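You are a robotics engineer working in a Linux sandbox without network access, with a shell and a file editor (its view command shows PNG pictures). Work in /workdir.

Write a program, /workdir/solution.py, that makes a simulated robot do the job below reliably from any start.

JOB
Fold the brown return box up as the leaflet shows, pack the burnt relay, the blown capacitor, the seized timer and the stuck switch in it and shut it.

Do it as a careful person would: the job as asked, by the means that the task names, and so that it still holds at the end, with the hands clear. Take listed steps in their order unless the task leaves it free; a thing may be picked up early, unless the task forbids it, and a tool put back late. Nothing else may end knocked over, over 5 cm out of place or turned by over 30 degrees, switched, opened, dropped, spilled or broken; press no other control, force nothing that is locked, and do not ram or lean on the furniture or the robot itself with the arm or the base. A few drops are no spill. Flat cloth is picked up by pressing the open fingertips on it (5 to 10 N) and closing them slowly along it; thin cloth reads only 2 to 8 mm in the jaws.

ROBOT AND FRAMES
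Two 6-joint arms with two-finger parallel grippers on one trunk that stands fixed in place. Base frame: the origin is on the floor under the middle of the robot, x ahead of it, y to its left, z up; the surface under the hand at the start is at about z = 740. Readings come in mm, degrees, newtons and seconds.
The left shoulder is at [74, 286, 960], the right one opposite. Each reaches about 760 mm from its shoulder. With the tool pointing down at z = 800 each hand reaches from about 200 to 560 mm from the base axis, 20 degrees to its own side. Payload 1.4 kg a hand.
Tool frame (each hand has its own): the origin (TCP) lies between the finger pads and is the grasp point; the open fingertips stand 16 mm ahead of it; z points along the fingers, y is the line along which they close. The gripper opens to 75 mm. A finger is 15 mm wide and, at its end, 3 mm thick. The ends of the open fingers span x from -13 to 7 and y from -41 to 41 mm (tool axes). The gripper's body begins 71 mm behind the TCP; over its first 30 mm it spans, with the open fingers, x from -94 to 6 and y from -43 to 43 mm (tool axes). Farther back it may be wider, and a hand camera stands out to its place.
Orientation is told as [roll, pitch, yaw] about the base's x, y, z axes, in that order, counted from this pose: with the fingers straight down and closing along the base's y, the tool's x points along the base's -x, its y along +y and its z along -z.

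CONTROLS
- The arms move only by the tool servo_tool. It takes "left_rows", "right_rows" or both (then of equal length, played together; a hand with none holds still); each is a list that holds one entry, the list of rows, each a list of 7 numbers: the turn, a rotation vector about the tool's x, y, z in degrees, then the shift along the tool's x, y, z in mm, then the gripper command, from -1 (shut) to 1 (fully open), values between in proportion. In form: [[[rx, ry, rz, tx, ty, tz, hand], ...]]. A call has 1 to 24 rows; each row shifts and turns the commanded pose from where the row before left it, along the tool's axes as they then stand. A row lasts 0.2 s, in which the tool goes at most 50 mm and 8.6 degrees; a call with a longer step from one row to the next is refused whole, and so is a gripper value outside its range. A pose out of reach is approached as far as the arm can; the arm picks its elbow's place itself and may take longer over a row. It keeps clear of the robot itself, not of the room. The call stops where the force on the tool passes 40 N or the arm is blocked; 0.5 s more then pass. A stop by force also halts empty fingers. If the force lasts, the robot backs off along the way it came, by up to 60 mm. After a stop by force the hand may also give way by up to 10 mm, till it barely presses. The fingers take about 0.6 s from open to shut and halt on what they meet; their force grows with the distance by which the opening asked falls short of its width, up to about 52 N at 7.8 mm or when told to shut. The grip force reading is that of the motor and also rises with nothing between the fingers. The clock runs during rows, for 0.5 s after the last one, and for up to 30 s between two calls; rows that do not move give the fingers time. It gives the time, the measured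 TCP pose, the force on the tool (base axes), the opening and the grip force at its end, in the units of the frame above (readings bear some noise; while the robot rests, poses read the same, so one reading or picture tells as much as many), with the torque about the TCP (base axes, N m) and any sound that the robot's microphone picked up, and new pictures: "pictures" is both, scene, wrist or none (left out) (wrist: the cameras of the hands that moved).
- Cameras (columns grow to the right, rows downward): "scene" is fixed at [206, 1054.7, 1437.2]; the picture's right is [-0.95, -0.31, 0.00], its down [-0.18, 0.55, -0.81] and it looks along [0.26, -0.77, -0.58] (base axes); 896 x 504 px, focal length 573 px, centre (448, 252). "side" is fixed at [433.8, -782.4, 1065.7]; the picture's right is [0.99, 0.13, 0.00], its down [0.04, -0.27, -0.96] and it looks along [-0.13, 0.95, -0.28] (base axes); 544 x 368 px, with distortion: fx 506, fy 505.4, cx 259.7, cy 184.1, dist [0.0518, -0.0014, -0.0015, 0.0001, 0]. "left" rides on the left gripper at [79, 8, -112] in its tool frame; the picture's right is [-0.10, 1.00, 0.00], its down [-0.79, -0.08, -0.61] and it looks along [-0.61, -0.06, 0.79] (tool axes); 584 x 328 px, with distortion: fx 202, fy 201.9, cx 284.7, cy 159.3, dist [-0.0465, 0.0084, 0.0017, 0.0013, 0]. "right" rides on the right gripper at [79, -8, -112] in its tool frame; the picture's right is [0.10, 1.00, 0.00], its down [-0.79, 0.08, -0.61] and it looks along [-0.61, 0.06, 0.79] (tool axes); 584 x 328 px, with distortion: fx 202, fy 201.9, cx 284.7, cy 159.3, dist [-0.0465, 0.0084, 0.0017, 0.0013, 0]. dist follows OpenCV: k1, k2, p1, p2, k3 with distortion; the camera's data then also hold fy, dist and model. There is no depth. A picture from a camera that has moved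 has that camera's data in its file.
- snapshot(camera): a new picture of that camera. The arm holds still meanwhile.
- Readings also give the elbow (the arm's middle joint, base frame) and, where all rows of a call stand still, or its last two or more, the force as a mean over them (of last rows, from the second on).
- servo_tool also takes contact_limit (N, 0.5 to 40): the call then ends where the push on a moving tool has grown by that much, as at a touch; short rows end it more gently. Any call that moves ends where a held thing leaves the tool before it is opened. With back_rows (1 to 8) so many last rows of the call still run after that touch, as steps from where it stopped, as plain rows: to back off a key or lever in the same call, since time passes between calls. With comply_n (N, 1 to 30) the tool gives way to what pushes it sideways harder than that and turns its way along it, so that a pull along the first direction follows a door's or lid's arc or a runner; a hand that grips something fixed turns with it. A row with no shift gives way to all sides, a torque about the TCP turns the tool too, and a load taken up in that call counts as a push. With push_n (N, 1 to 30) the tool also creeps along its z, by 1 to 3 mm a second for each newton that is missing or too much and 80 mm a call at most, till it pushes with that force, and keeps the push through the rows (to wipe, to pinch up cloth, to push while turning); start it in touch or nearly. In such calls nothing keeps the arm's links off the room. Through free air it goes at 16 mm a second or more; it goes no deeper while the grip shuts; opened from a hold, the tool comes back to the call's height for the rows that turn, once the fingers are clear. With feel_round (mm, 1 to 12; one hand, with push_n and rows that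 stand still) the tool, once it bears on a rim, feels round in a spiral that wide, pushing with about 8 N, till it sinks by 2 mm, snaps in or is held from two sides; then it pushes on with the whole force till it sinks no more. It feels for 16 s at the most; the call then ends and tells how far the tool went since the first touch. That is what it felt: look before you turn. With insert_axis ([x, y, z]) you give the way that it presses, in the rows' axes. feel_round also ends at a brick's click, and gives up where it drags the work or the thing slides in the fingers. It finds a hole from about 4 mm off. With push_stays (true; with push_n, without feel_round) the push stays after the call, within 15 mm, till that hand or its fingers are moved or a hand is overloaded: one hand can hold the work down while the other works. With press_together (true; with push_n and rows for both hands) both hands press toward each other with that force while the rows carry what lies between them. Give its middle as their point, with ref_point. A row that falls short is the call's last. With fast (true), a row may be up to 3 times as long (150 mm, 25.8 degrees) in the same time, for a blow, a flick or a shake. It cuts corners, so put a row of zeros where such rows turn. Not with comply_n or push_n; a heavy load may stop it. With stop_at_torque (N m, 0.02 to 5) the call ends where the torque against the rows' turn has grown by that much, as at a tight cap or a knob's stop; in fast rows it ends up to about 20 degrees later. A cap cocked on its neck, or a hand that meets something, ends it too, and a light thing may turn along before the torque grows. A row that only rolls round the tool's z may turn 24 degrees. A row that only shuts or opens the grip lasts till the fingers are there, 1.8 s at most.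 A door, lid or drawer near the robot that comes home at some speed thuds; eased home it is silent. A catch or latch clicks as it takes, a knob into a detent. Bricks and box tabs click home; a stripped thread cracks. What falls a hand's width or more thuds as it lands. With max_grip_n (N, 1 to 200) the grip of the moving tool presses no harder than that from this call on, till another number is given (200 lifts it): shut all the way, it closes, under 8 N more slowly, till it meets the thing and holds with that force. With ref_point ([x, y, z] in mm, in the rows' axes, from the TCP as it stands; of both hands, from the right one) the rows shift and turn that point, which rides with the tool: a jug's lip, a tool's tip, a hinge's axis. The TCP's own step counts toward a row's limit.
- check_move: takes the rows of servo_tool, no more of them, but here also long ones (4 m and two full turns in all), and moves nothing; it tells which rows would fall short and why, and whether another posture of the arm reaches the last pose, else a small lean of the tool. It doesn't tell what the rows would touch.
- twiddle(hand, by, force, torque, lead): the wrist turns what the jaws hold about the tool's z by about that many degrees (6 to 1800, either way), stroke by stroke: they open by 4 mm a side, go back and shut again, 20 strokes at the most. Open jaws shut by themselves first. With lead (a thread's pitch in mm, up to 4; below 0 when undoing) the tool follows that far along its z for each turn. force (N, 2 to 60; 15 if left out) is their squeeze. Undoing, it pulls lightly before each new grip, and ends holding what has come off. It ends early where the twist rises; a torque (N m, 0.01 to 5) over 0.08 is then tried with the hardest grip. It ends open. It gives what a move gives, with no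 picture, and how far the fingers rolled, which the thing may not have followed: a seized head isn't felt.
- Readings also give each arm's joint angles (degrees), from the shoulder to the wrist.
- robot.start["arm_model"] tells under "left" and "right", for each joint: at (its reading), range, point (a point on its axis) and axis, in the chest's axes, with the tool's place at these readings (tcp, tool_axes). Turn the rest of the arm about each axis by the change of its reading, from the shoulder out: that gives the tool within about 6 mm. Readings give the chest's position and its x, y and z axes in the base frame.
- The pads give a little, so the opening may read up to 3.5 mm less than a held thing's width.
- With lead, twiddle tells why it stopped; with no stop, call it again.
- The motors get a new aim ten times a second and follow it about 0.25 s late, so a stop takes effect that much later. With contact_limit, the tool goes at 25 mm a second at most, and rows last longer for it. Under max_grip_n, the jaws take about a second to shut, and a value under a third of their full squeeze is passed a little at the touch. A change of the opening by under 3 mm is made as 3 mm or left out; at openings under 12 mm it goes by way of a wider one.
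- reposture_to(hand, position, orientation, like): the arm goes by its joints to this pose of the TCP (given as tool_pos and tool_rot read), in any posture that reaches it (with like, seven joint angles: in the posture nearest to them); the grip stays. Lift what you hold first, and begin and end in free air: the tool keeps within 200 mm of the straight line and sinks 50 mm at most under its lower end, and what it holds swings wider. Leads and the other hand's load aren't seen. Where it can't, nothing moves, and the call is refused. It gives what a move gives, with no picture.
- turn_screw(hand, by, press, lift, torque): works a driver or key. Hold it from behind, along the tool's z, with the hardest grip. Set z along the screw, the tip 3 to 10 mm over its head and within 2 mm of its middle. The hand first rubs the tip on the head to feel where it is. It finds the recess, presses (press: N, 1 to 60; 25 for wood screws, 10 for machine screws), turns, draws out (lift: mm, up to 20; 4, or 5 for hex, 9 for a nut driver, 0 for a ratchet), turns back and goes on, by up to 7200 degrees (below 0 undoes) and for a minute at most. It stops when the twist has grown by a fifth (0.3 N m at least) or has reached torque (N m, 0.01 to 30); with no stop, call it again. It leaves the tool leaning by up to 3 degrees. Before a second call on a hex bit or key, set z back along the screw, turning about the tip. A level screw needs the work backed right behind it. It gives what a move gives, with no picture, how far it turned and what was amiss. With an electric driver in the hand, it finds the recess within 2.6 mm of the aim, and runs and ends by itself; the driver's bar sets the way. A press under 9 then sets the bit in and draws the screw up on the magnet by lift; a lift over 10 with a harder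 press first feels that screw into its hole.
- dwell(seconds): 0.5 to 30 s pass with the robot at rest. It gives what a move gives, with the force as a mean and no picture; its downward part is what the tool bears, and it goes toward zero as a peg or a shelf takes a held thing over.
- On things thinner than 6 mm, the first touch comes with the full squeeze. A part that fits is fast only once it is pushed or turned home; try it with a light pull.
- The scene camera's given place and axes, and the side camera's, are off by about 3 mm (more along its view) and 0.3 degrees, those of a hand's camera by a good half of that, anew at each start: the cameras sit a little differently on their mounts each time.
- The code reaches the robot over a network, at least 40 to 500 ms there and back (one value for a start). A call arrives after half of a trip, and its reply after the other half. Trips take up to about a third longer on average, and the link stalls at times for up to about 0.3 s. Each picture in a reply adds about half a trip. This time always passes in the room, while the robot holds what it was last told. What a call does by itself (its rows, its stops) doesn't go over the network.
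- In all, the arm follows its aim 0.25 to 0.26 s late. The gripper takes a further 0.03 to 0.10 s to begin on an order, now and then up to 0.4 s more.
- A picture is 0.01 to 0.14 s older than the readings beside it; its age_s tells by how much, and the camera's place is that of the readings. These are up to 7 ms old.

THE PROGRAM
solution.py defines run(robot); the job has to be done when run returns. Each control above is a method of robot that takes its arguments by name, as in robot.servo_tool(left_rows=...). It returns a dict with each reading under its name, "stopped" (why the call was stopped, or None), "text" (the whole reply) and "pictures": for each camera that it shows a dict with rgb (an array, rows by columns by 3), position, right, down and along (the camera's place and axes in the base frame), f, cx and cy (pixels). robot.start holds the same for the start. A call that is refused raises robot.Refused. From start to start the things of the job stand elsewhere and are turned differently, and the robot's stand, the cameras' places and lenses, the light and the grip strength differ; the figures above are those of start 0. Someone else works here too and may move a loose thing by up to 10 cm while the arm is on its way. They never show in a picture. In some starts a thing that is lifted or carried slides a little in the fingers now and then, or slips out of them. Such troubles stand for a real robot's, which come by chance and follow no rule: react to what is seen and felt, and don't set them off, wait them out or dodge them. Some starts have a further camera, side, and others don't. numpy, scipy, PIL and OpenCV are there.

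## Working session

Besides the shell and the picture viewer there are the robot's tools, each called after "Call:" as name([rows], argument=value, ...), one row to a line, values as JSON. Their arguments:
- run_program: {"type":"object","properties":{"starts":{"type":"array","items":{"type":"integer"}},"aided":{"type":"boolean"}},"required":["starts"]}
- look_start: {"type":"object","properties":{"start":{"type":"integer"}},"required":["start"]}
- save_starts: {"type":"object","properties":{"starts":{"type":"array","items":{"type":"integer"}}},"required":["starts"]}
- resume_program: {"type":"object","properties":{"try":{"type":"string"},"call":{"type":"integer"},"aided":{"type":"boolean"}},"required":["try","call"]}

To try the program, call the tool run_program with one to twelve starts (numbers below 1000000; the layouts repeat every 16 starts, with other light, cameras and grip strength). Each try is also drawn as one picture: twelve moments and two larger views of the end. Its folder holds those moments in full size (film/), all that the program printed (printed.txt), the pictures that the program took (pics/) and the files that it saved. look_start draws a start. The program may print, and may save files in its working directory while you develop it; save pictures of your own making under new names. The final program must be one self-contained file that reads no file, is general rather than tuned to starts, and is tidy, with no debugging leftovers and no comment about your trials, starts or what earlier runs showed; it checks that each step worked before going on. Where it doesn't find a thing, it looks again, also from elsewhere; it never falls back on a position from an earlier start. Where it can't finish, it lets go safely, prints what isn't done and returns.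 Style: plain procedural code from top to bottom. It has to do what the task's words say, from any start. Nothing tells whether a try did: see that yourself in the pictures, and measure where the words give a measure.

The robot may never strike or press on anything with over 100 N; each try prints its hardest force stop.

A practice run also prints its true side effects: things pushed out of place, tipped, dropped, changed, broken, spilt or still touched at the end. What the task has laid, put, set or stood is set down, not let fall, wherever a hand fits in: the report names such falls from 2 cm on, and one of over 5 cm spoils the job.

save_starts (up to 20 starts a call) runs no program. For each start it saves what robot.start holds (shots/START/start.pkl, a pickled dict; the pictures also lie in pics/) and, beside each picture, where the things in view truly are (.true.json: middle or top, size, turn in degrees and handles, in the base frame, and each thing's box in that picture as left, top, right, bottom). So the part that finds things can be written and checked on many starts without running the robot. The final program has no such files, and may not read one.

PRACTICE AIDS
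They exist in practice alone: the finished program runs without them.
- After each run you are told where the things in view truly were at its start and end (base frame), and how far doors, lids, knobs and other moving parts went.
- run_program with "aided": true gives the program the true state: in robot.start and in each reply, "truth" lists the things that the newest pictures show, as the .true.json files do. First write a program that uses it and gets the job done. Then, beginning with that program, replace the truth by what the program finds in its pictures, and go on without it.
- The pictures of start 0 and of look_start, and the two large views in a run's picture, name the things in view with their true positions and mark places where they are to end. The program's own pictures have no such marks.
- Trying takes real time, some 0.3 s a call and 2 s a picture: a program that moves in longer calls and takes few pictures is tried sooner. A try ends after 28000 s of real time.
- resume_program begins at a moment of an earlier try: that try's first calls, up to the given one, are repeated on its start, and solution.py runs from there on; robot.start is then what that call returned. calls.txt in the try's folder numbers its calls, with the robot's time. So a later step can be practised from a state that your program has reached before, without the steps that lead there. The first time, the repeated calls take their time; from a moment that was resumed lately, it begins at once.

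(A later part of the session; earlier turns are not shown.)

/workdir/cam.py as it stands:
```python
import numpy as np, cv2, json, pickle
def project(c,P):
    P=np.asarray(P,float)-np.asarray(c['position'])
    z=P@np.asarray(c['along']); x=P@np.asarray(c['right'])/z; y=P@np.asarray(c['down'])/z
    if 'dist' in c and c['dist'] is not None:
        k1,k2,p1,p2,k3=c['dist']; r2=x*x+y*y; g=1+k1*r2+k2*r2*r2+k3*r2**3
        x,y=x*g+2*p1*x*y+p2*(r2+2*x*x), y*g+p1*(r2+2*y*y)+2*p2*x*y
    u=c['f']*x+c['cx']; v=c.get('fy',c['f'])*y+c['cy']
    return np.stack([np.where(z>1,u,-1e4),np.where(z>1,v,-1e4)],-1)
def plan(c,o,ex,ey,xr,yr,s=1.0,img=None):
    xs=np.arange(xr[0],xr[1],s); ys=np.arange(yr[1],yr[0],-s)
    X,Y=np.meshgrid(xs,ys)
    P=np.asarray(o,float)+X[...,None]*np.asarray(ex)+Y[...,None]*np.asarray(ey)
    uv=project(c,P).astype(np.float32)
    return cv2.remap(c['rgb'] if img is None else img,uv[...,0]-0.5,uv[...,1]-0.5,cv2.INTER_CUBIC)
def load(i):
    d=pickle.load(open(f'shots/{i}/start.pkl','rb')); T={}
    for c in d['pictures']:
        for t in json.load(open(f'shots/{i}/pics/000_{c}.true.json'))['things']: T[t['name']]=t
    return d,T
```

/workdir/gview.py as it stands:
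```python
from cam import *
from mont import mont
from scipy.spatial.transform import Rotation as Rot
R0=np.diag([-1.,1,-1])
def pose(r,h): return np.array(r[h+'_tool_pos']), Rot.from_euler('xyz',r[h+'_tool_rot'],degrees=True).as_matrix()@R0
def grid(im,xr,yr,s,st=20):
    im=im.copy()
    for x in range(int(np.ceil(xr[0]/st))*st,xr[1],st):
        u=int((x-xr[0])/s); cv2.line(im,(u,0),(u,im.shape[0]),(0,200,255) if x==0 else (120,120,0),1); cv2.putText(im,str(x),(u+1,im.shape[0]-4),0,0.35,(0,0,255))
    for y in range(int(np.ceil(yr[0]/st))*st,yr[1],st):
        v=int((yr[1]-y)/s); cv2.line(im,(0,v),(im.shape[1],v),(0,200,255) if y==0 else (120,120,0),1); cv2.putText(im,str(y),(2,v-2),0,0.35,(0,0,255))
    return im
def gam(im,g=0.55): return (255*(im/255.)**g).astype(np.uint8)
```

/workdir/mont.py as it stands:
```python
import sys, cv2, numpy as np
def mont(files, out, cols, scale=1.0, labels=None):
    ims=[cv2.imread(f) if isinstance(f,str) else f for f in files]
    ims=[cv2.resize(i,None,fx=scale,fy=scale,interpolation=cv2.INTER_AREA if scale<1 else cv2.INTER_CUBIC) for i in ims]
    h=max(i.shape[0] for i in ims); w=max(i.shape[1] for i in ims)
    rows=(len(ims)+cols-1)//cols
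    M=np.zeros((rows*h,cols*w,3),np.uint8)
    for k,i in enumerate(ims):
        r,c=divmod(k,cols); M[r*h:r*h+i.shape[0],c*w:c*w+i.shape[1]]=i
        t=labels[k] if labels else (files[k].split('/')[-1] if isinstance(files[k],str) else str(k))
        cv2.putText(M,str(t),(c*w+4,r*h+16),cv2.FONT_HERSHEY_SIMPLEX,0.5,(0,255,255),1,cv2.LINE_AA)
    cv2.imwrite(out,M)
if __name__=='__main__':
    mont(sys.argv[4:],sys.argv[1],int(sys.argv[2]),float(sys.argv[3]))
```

View /workdir/v/a.png

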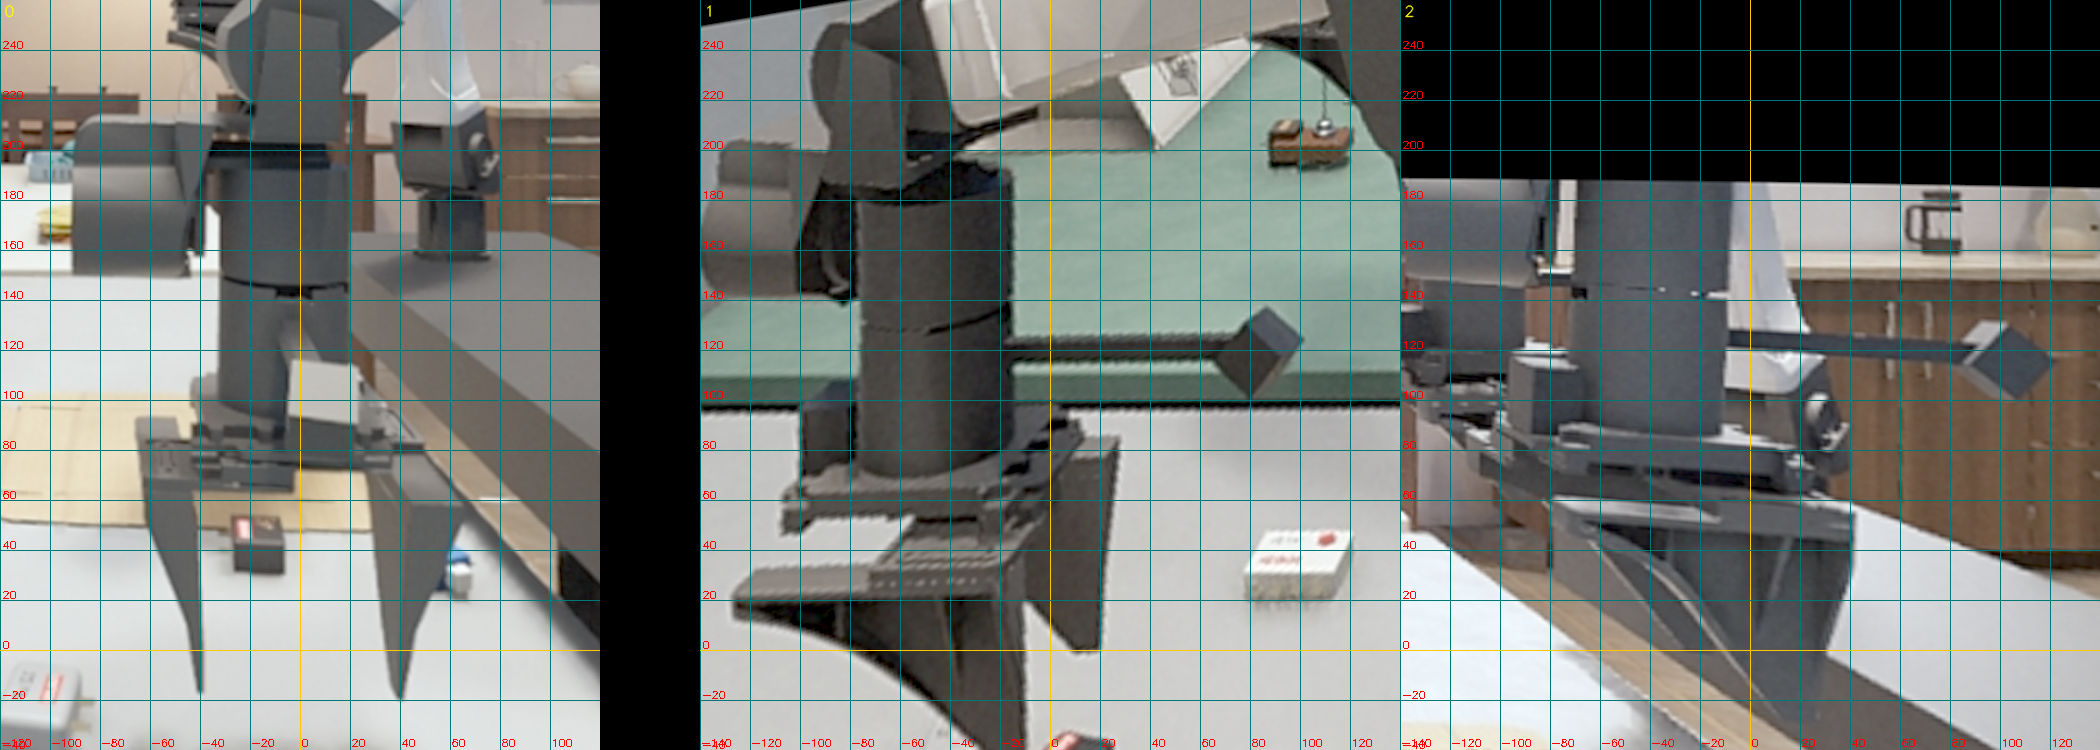

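View /workdir/v/b.png

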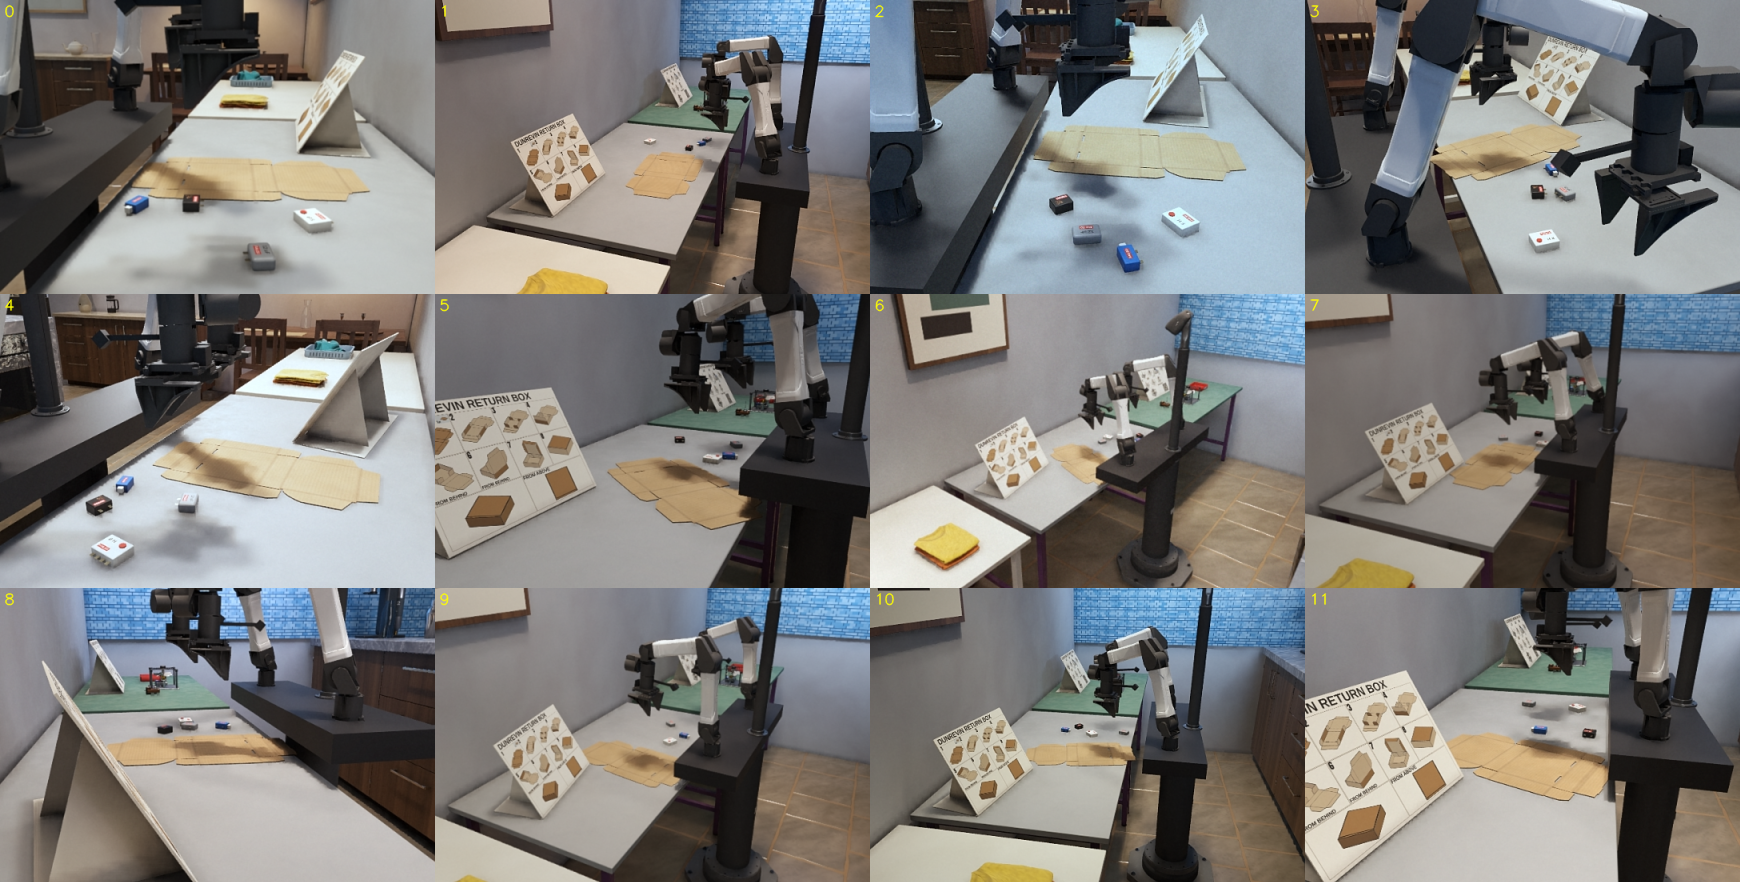

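```bash
cd /workdir; mkdir -p src; cat > src/dev.py <<'E'
import numpy as np, pickle, time, cv2
from scipy.spatial.transform import Rotation as Rot
np.set_printoptions(precision=1,suppress=True,linewidth=200)
R0=np.diag([-1.,1,-1]); UP=np.array([0,0,1.])
H=('left','right')
class S: pass
LOG=[]
def pose(r,h): return np.array(r[h+'_tool_pos'],float), Rot.from_euler('xyz',r[h+'_tool_rot'],degrees=True).as_matrix()@R0
def unit(v): v=np.asarray(v,float); return v/np.linalg.norm(v)
def rot(ax,deg): return Rot.from_rotvec(unit(ax)*np.radians(deg)).as_matrix()
def ori(yaw=0,lean=0,toward=(1,0,0)):
    """fingers down, turned by yaw; then the tips swing toward 'toward' by lean"""
    R=rot(UP,yaw)@R0
    return rot(np.cross(toward,UP),lean)@R if lean else R
TIP=np.array([0,0,16.])
def init(robot):
    S.robot=robot; S.r=robot.start; S.cmd={h:pose(S.r,h) for h in H}
    S.grip={h:(S.r[h+'_opening']/37.5-1) for h in H}; S.T={}
    for h in H:
        if S.grip[h]<-0.9: S.grip[h]=-1
        S.grip[h]=float(np.clip(S.grip[h],-1,1))
    take(S.r)
def take(r):
    if 'left_tool_pos' in r: S.r=r
    for t in r.get('truth',[]) or []: S.T[t['name'].replace('brown return box ','')]=t
def rows_for(h,path,ref,step,turn):
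    p,R=S.cmd[h]; g=S.grip[h]; out=[]
    for w in path:
        q,Q=np.asarray(w[0],float),(R if len(w)<2 or w[1] is None else w[1]); g1=g if len(w)<3 or w[2] is None else w[2]
        a=p+R@ref; rv=Rot.from_matrix(R.T@Q).as_rotvec()
        n=w[3] if len(w)>3 else max(1,int(np.ceil(max(np.linalg.norm(q-a)/step,np.degrees(np.linalg.norm(rv))/turn))))
        for k in range(1,n+1):
            Rk=R@Rot.from_rotvec(rv*k/n).as_matrix(); out.append((a+(q-a)*k/n-Rk@ref,Rk,g+(g1-g)*k/n))
        p,R,g=out[-1]
    return out
def move(left=None,right=None,step=25,turn=6,lref=TIP,rref=TIP,pictures=None,sync=False,**kw):
    P={h:rows_for(h,w,np.asarray(ref,float),step,turn) for h,w,ref in (('left',left,lref),('right',right,rref)) if w}
    n=max(len(v) for v in P.values())
    for h in P: P[h]+= [P[h][-1]]*(n-len(P[h]))
    for i in range(0,n,24):
        a={}
        for h in P:
            p,R=S.cmd[h]; rows=[]
            for q,Q,g in P[h][i:i+24]:
                rows.append([*np.degrees(Rot.from_matrix(R.T@Q).as_rotvec()).tolist(),*(R.T@(q-p)).tolist(),float(np.clip(g,-1,1))]); p,R=q,Q
            S.cmd[h]=(p,R); S.grip[h]=g; a[h+'_rows']=[rows]
        if pictures and i+24>=n: a['pictures']=pictures
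        r=S.robot.servo_tool(**a,**kw); take(r)
        extra=[l for l in r['text'].split('\n') if not l.startswith(('left_','right_','time_s','chest','left joints','right joints'))]
        if extra: print('   !',r['time_s'],extra)
        if r['stopped']:
            for h in P: S.cmd[h]=pose(r,h)
            break
    return r
def tip(h,ref=TIP): p,R=pose(S.r,h); return p+R@ref
def ctip(h,ref=TIP): p,R=S.cmd[h]; return p+R@ref
def snap(c='scene'):
    r=S.robot.snapshot(camera=c); take(r); return r
SH={'right front ear':'RFe','left front ear':'LFe','right back ear':'RBe','left back ear':'LBe','right side':'RS','left side':'LS','front wall':'FW','wall top':'WT','inner wall':'IW','back wall':'BW','lid':'LID','left lid wing':'LW','right lid wing':'RW','lid flap':'FL'}
def show(tag,r=None):
    r=r or S.r
    T={t['name'].replace('brown return box ',''):t for t in r.get('truth',[]) or []}
    s=' '.join(f"{v}={T[k]['now']:.0f}" for k,v in SH.items() if k in T and abs(T[k]['now'])>0.5)
    b=T.get('brown return box')
    if b: s+=' box %s %.0f t%s'%([int(x) for x in b['centre']],b['yaw'],b['tilt'])
    print(f"{S.robot._n if hasattr(S.robot,'_n') else ''} {tag} t={S.r['time_s']}",*[f"{h[0].upper()}{tip(h)} e{tip(h)-ctip(h)} F{np.array(S.r[h+'_force'])} o{S.r[h+'_opening']:.0f}" for h in H],'|',s)
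def frame():
    b=S.T['brown return box']; a=np.radians(b['yaw'])
    S.o=np.array([b['centre'][0],b['centre'][1],740.]); S.yaw=b['yaw']+90
    S.U=np.array([np.cos(a),np.sin(a),0]); S.V=np.array([-np.sin(a),np.cos(a),0])
def B(u,v,z=0): return S.o+u*S.U+v*S.V+z*UP
E
cat > src/e1.py <<'E'
def run(robot):
    init(robot); frame()
    Rl=ori(S.yaw-30); Rr=ori(S.yaw,25,-S.U)
    move(left=[(B(-50,0,60),Rl,-1)],right=[(B(155,0,80),Rr,-1)])
    move(left=[(B(-50,0,-12),)],right=[(B(155,0,-3),)],step=10,pictures='both'); show('down')
    snap('side')
    move(right=[(B(132,0,-1),)],step=3,pictures='both'); show('edge')
    def arc(a,r): return B(91.5+r*np.cos(np.radians(a)),0,1.5+r*np.sin(np.radians(a)))
    for a in (10,20,35,50):
        move(right=[(arc(a,41),)],step=3,pictures='scene'); show('arc%d'%a)
    snap('side')
    for tgt in (90,110,130,150):
        move(right=[(arc(a,38),) for a in range(50,tgt+1,10)],step=5,pictures='both'); show('fold%d'%tgt)
        move(right=[(arc(a,38),) for a in range(tgt,29,-10)]+[(B(150,0,10),)],step=8,pictures='scene'); show('free')
        r=robot.dwell(seconds=10); r=snap(); show('later',r)
        move(right=[(arc(30,38),)])
    move(left=[(B(-50,0,150),)],right=[(B(170,0,20),),(B(200,0,150),)],pictures='scene'); show('end')
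    c=robot.start['pictures']['side']; al=np.array(c['along']); 
    al=unit(np.array([400,-420,880])-c['position'])
    for k,yw in enumerate((0,90)):
        h=unit([al[0],al[1],0]); R=ori(np.degrees(np.arctan2(h[1],h[0]))-90+yw,np.degrees(np.arcsin(al[2])),h)
        for g in (-1,1):
            move(right=[(np.array([400,-420,800.]),R,g)]); r=snap('side'); LOG.append((S.r,r))
    pickle.dump(LOG,open('log.pkl','wb'))
E
cat src/dev.py src/e1.py > solution.py; cat shots/4/pics/000_side.json
```

```text
{"position": [694.3, -731.0, 1152.2], "right": [0.9171, 0.3986, 0.0], "down": [0.143, -0.3291, -0.9334], "along": [-0.372, 0.856, -0.3588], "f": 506.0, "cx": 259.7, "cy": 184.1, "fy": 505.4, "dist": [0.0518, -0.0014, -0.0015, 0.0001, 0], "model": "radial", "age_s": 0.086}
```

Call:
run_program(starts=[4], aided=true)

```text
start 4: the program ran to its end; ended at 115 s after 38 calls; force stops 0; side effects: none; picture: runs/003_start4/film.png
truly, at the start (base frame, mm): brown return box middle [395.0, 129.0, 741.0], turned -90.0 degrees; burnt relay middle [224.0, -179.0, 750.0], turned 71.0 degrees; brown return box inside top [397.0, 129.0, 743.0], turned -90.0 degrees; blown capacitor middle [380.0, -103.0, 750.0], turned -75.0 degrees; seized timer middle [334.0, -288.0, 751.0], turned -14.0 degrees; stuck switch middle [219.0, -88.0, 750.0], turned -77.0 degrees; brown return box front wall middle [289.0, 128.0, 741.0], turned to -0.0 degrees (shut 90.0, open 0.0); brown return box wall top middle [261.0, 128.0, 741.0], turned to -0.0 degrees (shut 90.0, open 0.0); brown return box right front ear middle [289.0, 12.0, 741.0], turned to -0.0 degrees (shut 90.0, open 0.0); brown return box inner wall middle [233.0, 128.0, 741.0], turned to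 0.0 degrees (shut 90.0, open 0.0); brown return box right side middle [396.0, 13.0, 741.0], turned to 0.0 degrees (shut 90.0, open 0.0); brown return box left front ear middle [287.0, 244.0, 741.0], turned to -0.0 degrees (shut 90.0, open 0.0); brown return box left side middle [394.0, 245.0, 741.0], turned to 0.0 degrees (shut 90.0, open 0.0); brown return box back wall middle [501.0, 130.0, 741.0], turned to -0.0 degrees (shut 90.0, open 0.0); brown return box right back ear middle [502.0, 14.0, 741.0], turned to 0.0 degrees (shut 90.0, open 0.0); brown return box left back ear middle [500.0, 246.0, 741.0], turned to 0.0 degrees (shut 90.0, open 0.0)
truly, at the end (base frame, mm): brown return box middle [395.0, 130.0, 742.0], turned -90.0 degrees; brown return box inside top [397.0, 130.0, 743.0], turned -90.0 degrees; blown capacitor middle [380.0, -103.0, 750.0], turned -75.0 degrees; seized timer middle [334.0, -288.0, 751.0], turned -14.0 degrees; stuck switch middle [219.0, -88.0, 750.0], turned -77.0 degrees; brown return box left side middle [394.0, 246.0, 742.0], turned to 0.0 degrees (shut 90.0, open 0.0); brown return box front wall middle [289.0, 129.0, 742.0], turned to 0.0 degrees (shut 90.0, open 0.0); brown return box back wall middle [501.0, 130.0, 742.0], turned to -0.0 degrees (shut 90.0, open 0.0); brown return box left front ear middle [287.0, 245.0, 742.0], turned to -0.0 degrees (shut 90.0, open 0.0); brown return box left back ear middle [500.0, 246.0, 742.0], turned to 0.0 degrees (shut 90.0, open 0.0); brown return box wall top middle [261.0, 128.0, 742.0], turned to -0.0 degrees (shut 90.0, open 0.0); brown return box right side middle [396.0, 13.0, 742.0], turned to 0.0 degrees (shut 90.0, open 0.0); brown return box inner wall middle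 [234.0, 128.0, 742.0], turned to 0.0 degrees (shut 90.0, open 0.0); brown return box right front ear middle [289.0, 13.0, 742.0], turned to 0.0 degrees (shut 90.0, open 0.0); brown return box right back ear middle [502.0, 14.0, 742.0], turned to 0.0 degrees (shut 90.0, open 0.0); brown return box lid middle [602.0, 131.0, 741.0], turned to -0.0 degrees (shut 90.0, open 0.0)
truly, parts that move: brown return box front wall turns from 90 (shut) to 0 (open) degrees: -0 at the start, -0 to -0 on the way, 0 at the end; brown return box wall top turns from 90 (shut) to 0 (open) degrees: -0 at the start, -0 to -0 on the way, -0 at the end; brown return box right front ear turns from 90 (shut) to 0 (open) degrees: -0 at the start, -0 to -0 on the way, 0 at the end; brown return box inner wall turns from 90 (shut) to 0 (open) degrees: 0 at the start, 0 to 0 on the way, 0 at the end; brown return box right side turns from 90 (shut) to 0 (open) degrees: 0 at the start, 0 to 0 on the way, 0 at the end; brown return box left front ear turns from 90 (shut) to 0 (open) degrees: -0 at the start, -0 to -0 on the way, -0 at the end; brown return box left side turns from 90 (shut) to 0 (open) degrees: 0 at the start, 0 to 0 on the way, 0 at the end; brown return box back wall turns from 90 (shut) to 0 (open) degrees: -0 at the start, -0 to -0 on the way, -0 at the end
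9, 741] -90 t0
9 arc50 t=15.9 L[396.3 177.9 742. ] e[ 1.3 -1.1 14. ] F[-0.4 -0.4  7.5] o0 R[394.3   8.7 767.1] e[-0.7 -2.5 -5.8] F[ 1.8  0.5 -1.6] o0 |  box [395, 129, 741] -90 t0
11 fold90 t=19.2 L[396.3 178.  742. ] e[ 1.3 -1.  14. ] F[0.5 0.4 7.8] o0 R[395.6  36.9 780.6] e[ 0.6 -0.6  1.1] F[-1.6 -1.3 -0.2] o0 |  box [395, 129, 741] -90 t0
12 free t=22.6 L[396.3 177.9 742. ] e[ 1.3 -1.1 14. ] F[-0.4  0.   7.6] o0 R[393.4 -21.1 746.8] e[-1.6 -0.1 -3.2] F[ 1.1 -0.2  0.3] o0 |  box [395, 129, 741] -90 t0
14 later t=22.6 L[396.3 177.9 742. ] e[ 1.3 -1.1 14. ] F[-0.4  0.   7.6] o0 R[393.4 -21.1 746.8] e[-1.6 -0.1 -3.2] F[ 1.1 -0.2  0.3] o0 |  box [395, 129, 741] -90 t0
16 fold110 t=39.3 L[396.3 178.  742. ] e[ 1.3 -1.  14. ] F[-0.1  0.5  7.7] o0 R[396.5  50.5 778.5] e[1.5 0.  1.3] F[-0.7 -2.  -0.3] o0 |  box [395, 129, 741] -90 t0
17 free t=43.1 L[396.3 177.9 742. ] e[ 1.3 -1.1 14. ] F[-0.3  0.3  7.5] o0 R[393.4 -20.2 746.6] e[-1.6  0.8 -3.4] F[-0.9 -0.4  0.3] o0 |  box [395, 129, 741] -90 t0
19 later t=43.1 L[396.3 177.9 742. ] e[ 1.3 -1.1 14. ] F[-0.3  0.3  7.5] o0 R[393.4 -20.2 746.6] e[-1.6  0.8 -3.4] F[-0.9 -0.4  0.3] o0 |  box [395, 129, 741] -90 t0
21 fold130 t=60.5 L[396.3 178.  742. ] e[ 1.3 -1.  14. ] F[ 0.3 -0.3  7.6] o0 R[395.2  61.9 772.5] e[ 0.2 -0.   1.9] F[-0.4 -1.1  0.5] o0 |  box [395, 129, 741] -90 t0
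22 free t=64.7 L[396.4 177.9 742. ] e[ 1.4 -1.1 14. ] F[-0.9 -0.4  7.6] o0 R[395.1 -20.8 747.8] e[ 0.1  0.2 -2.2] F[ 0.6  0.7 -1.1] o0 |  box [395, 129, 741] -90 t0
24 later t=64.7 L[396.4 177.9 742. ] e[ 1.4 -1.1 14. ] F[-0.9 -0.4  7.6] o0 R[395.1 -20.8 747.8] e[ 0.1  0.2 -2.2] F[ 0.6  0.7 -1.1] o0 |  box [395, 129, 741] -90 t0
26 fold150 t=82.9 L[396.4 178.  742. ] e[ 1.4 -1.  14. ] F[ 0.1 -1.2  7.7] o0 R[394.5  68.9 762.2] e[-0.5 -1.5  1.7] F[-0.8 -0.8 -0.2] o0 |  box [395, 130, 741] -90 t0
27 free t=87.5 L[396.4 178.  742. ] e[ 1.4 -1.  14. ] F[-1.1  0.1  7.4] o0 R[394.1 -20.5 747.6] e[-0.9  0.5 -2.4] F[ 1.4  0.8 -0.1] o0 |  box [395, 130, 741] -90 t0
29 later t=87.5 L[396.4 178.  742. ] e[ 1.4 -1.  14. ] F[-1.1  0.1  7.4] o0 R[394.1 -20.5 747.6] e[-0.9  0.5 -2.4] F[ 1.4  0.8 -0.1] o0 |  box [395, 130, 741] -90 t0
31 end t=102.8 L[391.8 178.7 885.9] e[-3.2 -0.3 -4.1] F[-1.9  1.4 -1. ] o0 R[393.2 -69.9 885.1] e[-1.8  1.1 -4.9] F[-3.7 -0.5 -2.5] o0 |  box [395, 130, 742] -90 t0
   ! 112.8 ['right hand out of reach, approached as far as the arm can: row 13 (row 13: joint 6 at its end (1 is at the shoulder); short by 2.0 mm and 6.0 degrees)']
```

```bash
cd /workdir; head -8 runs/003_start4/printed.txt; ls runs/003_start4/pics/*.png | xargs -n1 basename | tr '\n' ' '; cd runs/003_start4/pics; python3 ../../../mont.py /workdir/v/a.png 2 1.3 002_right.png 003_side.png 004_right.png 010_side.png; python3 - <<'E'
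import sys; sys.path.insert(0,'/workdir')
from gview import *
log=pickle.load(open('../log.pkl','rb')); ims=[]
for k,(r,s) in enumerate(log):
    p,R=pose(r,'right'); c=s['pictures']['side']
    ax=R[:,0] if k<2 else R[:,1]
    ims.append(grid(gam(plan(c,p,ax,-R[:,2],(-130,130),(-30,160),0.33)[...,::-1]),(-130,130),(-30,160),0.33))
mont(ims,'/workdir/v/b.png',2)
E
```

```text
3 down t=5.2 L[396.3 177.8 742. ] e[ 1.3 -1.2 14. ] F[ 0.4 -0.5  6.6] o0 R[397.3 -26.2 744.2] e[ 2.3 -0.2  7.2] F[-1.8 -3.   5.1] o0 |  box [395, 129, 741] -90 t0
5 edge t=8.6 L[396.4 177.9 742. ] e[ 1.4 -1.1 14. ] F[-0.6 -0.5  7.3] o0 R[396.9 -15.1 744.3] e[  1.9 -12.1   5.3] F[-0.5 -5.4  3.7] o0 |  box [395, 129, 741] -90 t0
6 arc10 t=10.6 L[396.3 177.9 742. ] e[ 1.3 -1.1 14. ] F[-0.1 -0.4  7.4] o0 R[396.2 -13.9 746.3] e[  1.2 -11.1  -2.3] F[ 0.2 -4.2  3.4] o0 |  box [395, 129, 741] -90 t0
7 arc20 t=12.3 L[396.3 177.9 742. ] e[ 1.3 -1.1 14. ] F[-0.8 -0.9  7.9] o0 R[393.6  -7.  749.2] e[-1.4 -5.9 -6.3] F[-0.2  0.  -0.4] o0 |  box [395, 129, 741] -90 t0
8 arc35 t=14.1 L[396.3 177.9 742. ] e[ 1.3 -1.1 14. ] F[-0.2 -0.5  8.4] o0 R[395.5   0.2 758.9] e[ 0.5 -3.7 -6.1] F[-0.4  1.2 -0.4] o0 |  box [395, 129, 741] -90 t0
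9 arc50 t=15.9 L[396.3 177.9 742. ] e[ 1.3 -1.1 14. ] F[-0.4 -0.4  7.5] o0 R[394.3   8.7 767.1] e[-0.7 -2.5 -5.8] F[ 1.8  0.5 -1.6] o0 |  box [395, 129, 741] -90 t0
11 fold90 t=19.2 L[396.3 178.  742. ] e[ 1.3 -1.  14. ] F[0.5 0.4 7.8] o0 R[395.6  36.9 780.6] e[ 0.6 -0.6  1.1] F[-1.6 -1.3 -0.2] o0 |  box [395, 129, 741] -90 t0
12 free t=22.6 L[396.3 177.9 742. ] e[ 1.3 -1.1 14. ] F[-0.4  0.   7.6] o0 R[393.4 -21.1 746.8] e[-1.6 -0.1 -3.2] F[ 1.1 -0.2  0.3] o0 |  box [395, 129, 741] -90 t0
000_left.png 000_right.png 000_scene.png 000_side.png 002_left.png 002_right.png 002_scene.png 003_side.png 004_right.png 004_scene.png 005_scene.png 006_scene.png 007_scene.png 008_scene.png 009_side.png 010_right.png 010_scene.png 011_scene.png 014_scene.png 016_right.png 016_scene.png 017_scene.png 020_scene.png 022_right.png 022_scene.png 023_scene.png 026_scene.png 028_right.png 028_scene.png 029_scene.png 032_scene.png 034_scene.png 036_side.png 039_side.png 041_side.png 044_side.png [ WARN:0@0.025] global loadsave.cpp:275 findDecoder imread_('010_side.png'): can't open/read file: check file path/integrity
Traceback (most recent call last):
  File "/workdir/runs/003_start4/pics/../../../mont.py", line 14, in <module>
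    mont(sys.argv[4:],sys.argv[1],int(sys.argv[2]),float(sys.argv[3]))
    ~~~~^^^^^^^^^^^^^^^^^^^^^^^^^^^^^^^^^^^^^^^^^^^^^^^^^^^^^^^^^^^^^^
  File "/workdir/runs/003_start4/pics/../../../mont.py", line 4, in mont
    ims=[cv2.resize(i,None,fx=scale,fy=scale,interpolation=cv2.INTER_AREA if scale<1 else cv2.INTER_CUBIC) for i in ims]
         ~~~~~~~~~~^^^^^^^^^^^^^^^^^^^^^^^^^^^^^^^^^^^^^^^^^^^^^^^^^^^^^^^^^^^^^^^^^^^^^^^^^^^^^^^^^^^^^^^
cv2.error: OpenCV(4.12.0) /io/opencv/modules/imgproc/src/resize.cpp:4208: error: (-215:Assertion failed) !ssize.empty() in function 'resize'
```

View /workdir/v/a.png

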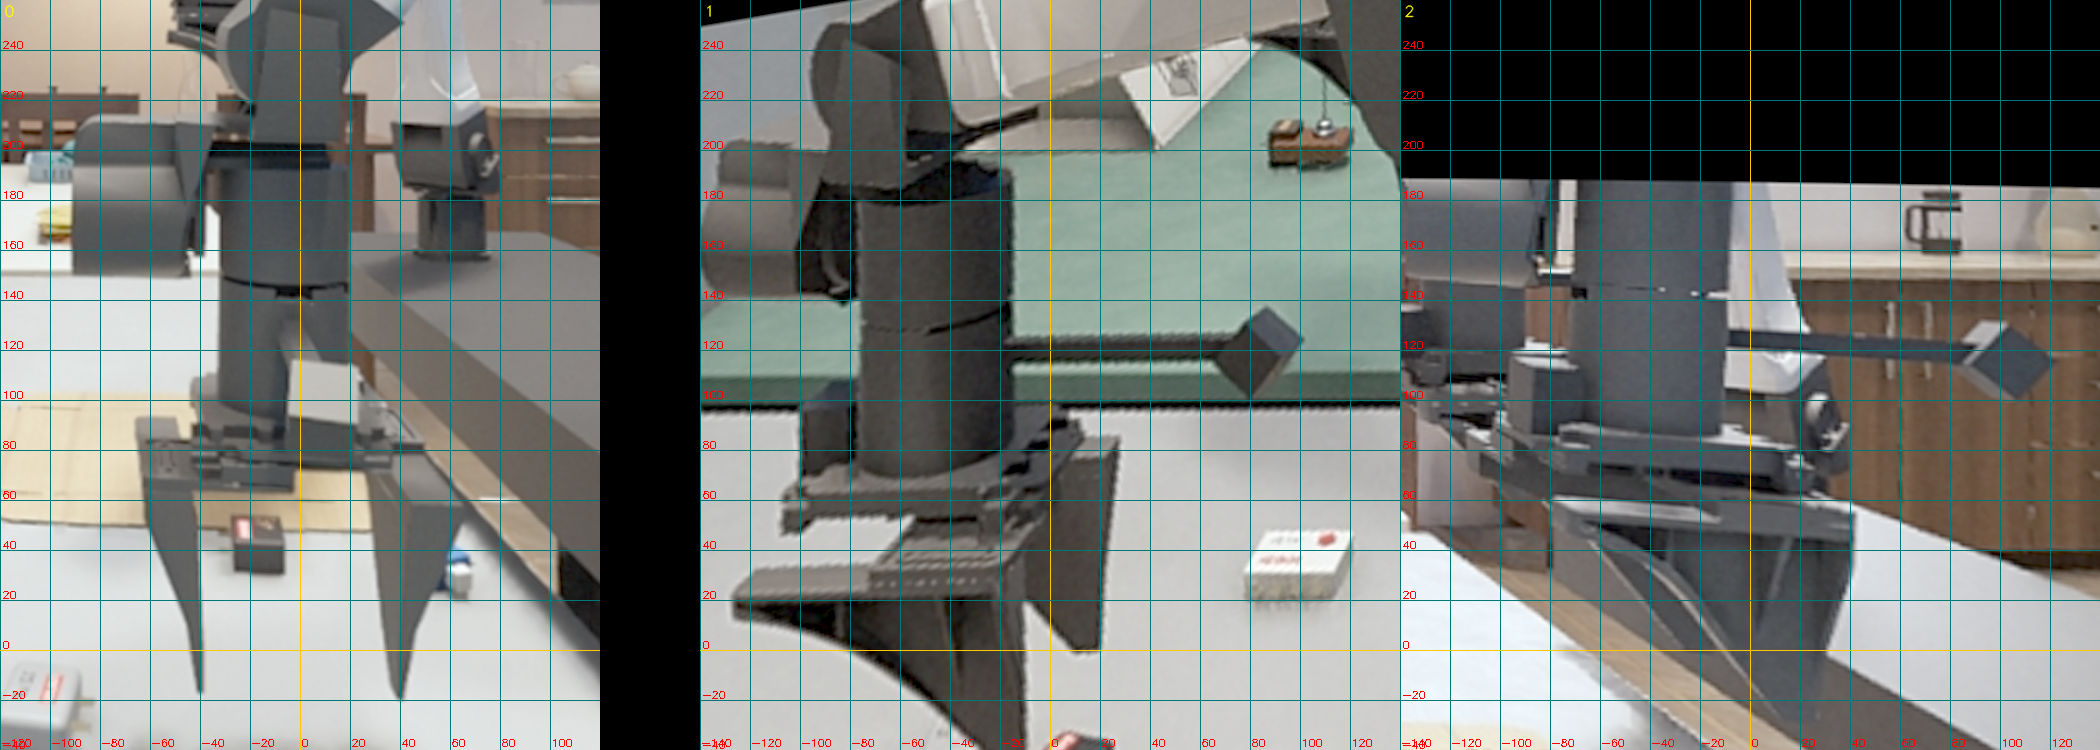

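View /workdir/v/b.png

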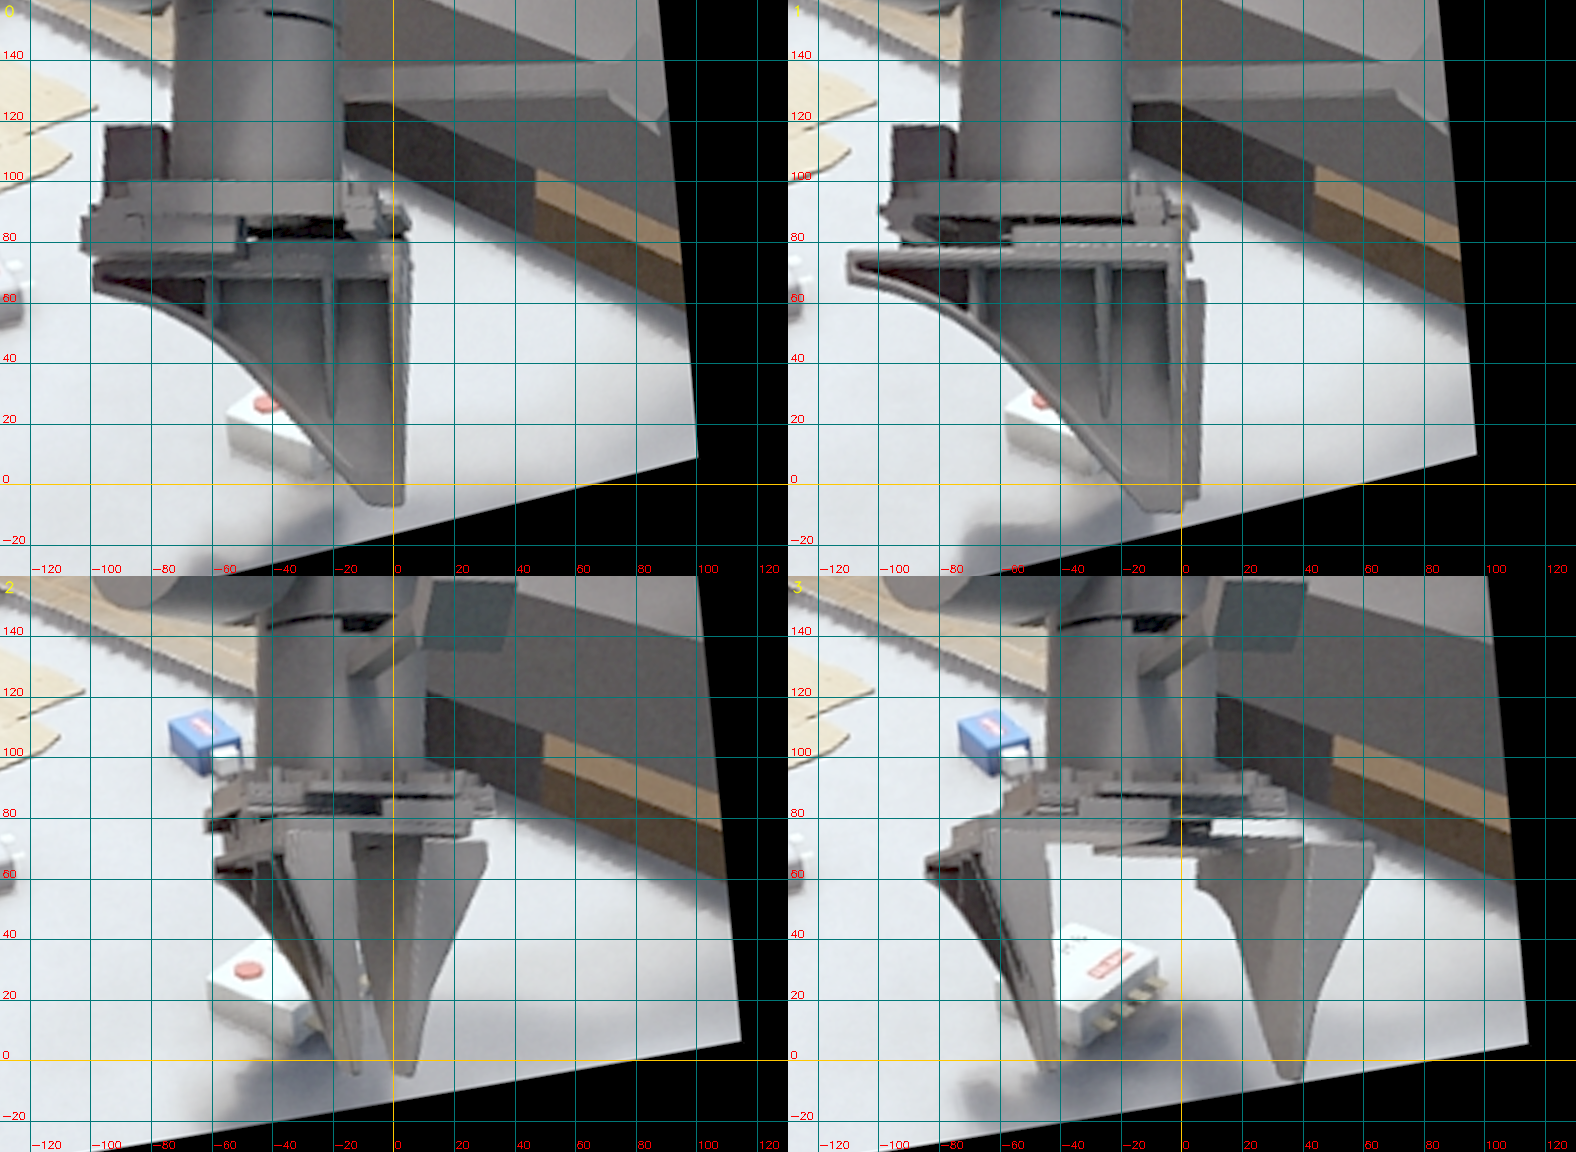

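```bash
cd /workdir/runs/003_start4/pics; python3 - <<'E'
import sys; sys.path.insert(0,'/workdir')
from gview import *
f=lambda n,x0,y0,w,h,s:cv2.resize(cv2.imread(n)[y0:y0+h,x0:x0+w],None,fx=s,fy=s,interpolation=cv2.INTER_CUBIC)
mont([f('002_right.png',180,50,220,160,3),f('004_right.png',180,50,220,160,3),f('003_side.png',140,100,220,160,3),f('009_side.png',140,100,220,160,3)],'/workdir/v/a.png',2)
E
```

```text
(no output)
```

View /workdir/v/a.png

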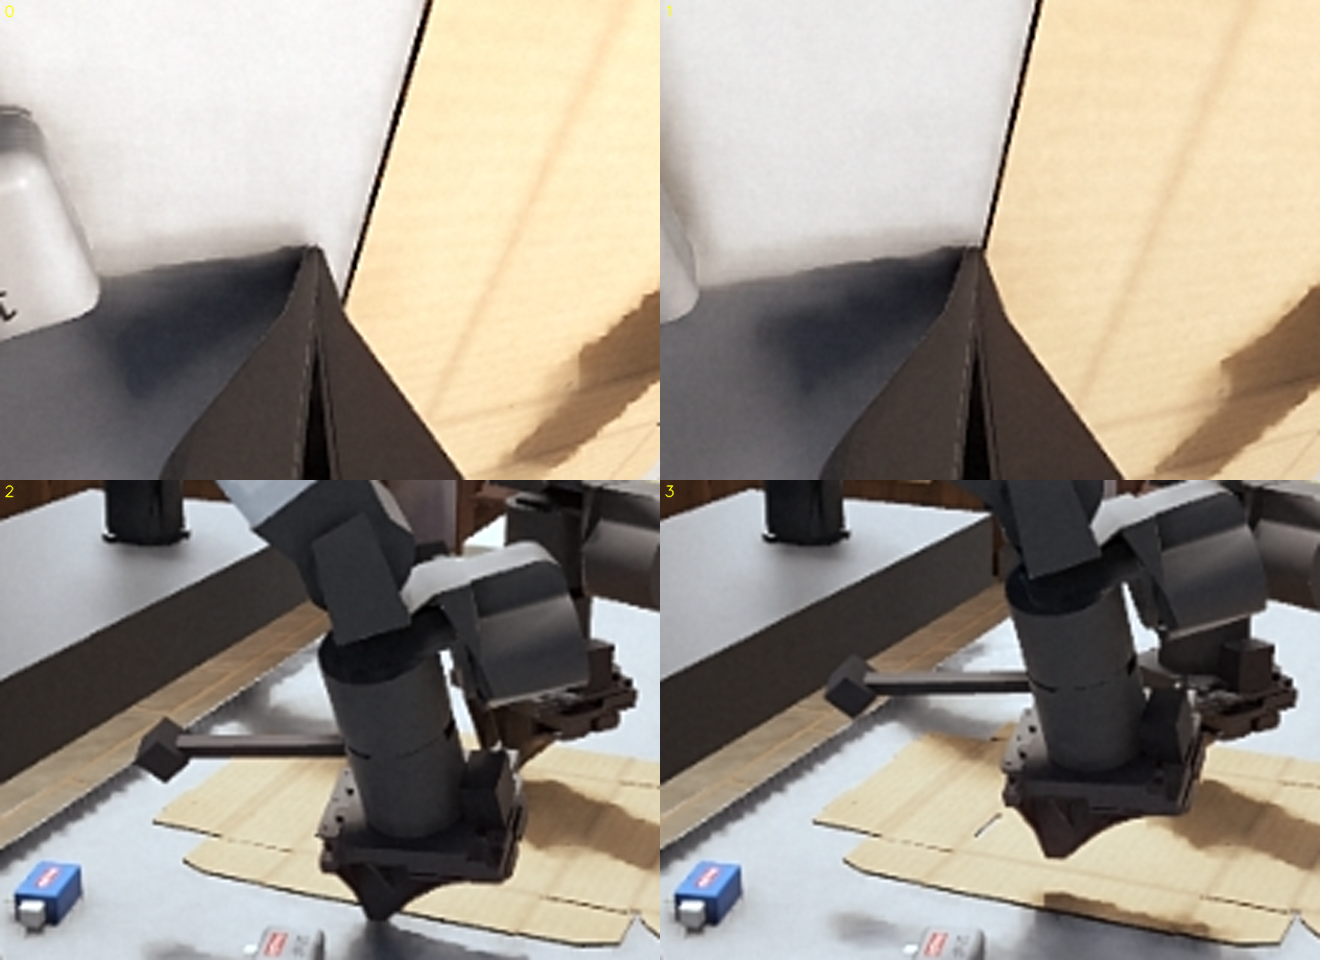

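```bash
cd /workdir; cat > src/e1.py <<'E'
def run(robot):
    init(robot); frame()
    Rl=ori(S.yaw-30)
    ref=np.array([0,-37.5,16])
    move(left=[(B(-60,0,60),Rl,-1)],right=[(B(155,0,80),ori(S.yaw,12,-S.U),1)],rref=ref)
    move(left=[(B(-60,0,-24),)],step=10)
    def sh(t): show(t); print('      ',tip('right',ref),tip('right',ref)-ctip('right',ref),S.r['right_tool_rot'],S.r['right_joint angles']); LOG.append((t,dict(S.cmd),{k:v for k,v in S.r.items() if k!='pictures'}))
    def arc(a,r): return B(91.5+r*np.cos(np.radians(a)),0,1.5+r*np.sin(np.radians(a)))
    for lean,push in ((12,12),(12,22),(25,20),(5,20)):
        move(right=[(B(155,0,20),ori(S.yaw,lean,-S.U),1)],rref=ref)
        move(right=[(B(152,0,-2),)],step=8,rref=ref); sh('down')
        move(right=[(B(141-push,0,0),)],step=3,rref=ref,pictures='wrist'); sh('edge')
        for z in (5,10,15,20,26):
            move(right=[(B(141-push,0,z),)],step=2,rref=ref,pictures='wrist'); sh('z%d'%z)
        if S.T['right side']['now']>8: break
        move(right=[(B(155,0,30),)],rref=ref)
    else:
        pickle.dump(LOG,open('log.pkl','wb')); return
    snap('side')
    for tgt in (90,110,130,150):
        move(right=[(arc(a,33),) for a in range(50,tgt+1,10)],step=5,pictures='wrist',rref=ref); sh('fold%d'%tgt)
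        move(right=[(B(145,0,15),)],step=8,pictures='wrist',rref=ref); sh('free')
        r=robot.dwell(seconds=10); r=snap('right'); show('later',r)
    move(left=[(B(-50,0,150),)],right=[(B(170,0,20),),(B(200,0,150),)],pictures='scene',rref=ref); show('end')
    pickle.dump(LOG,open('log.pkl','wb'))
E
cat src/dev.py src/e1.py > solution.py
```

```text
(no output)
```

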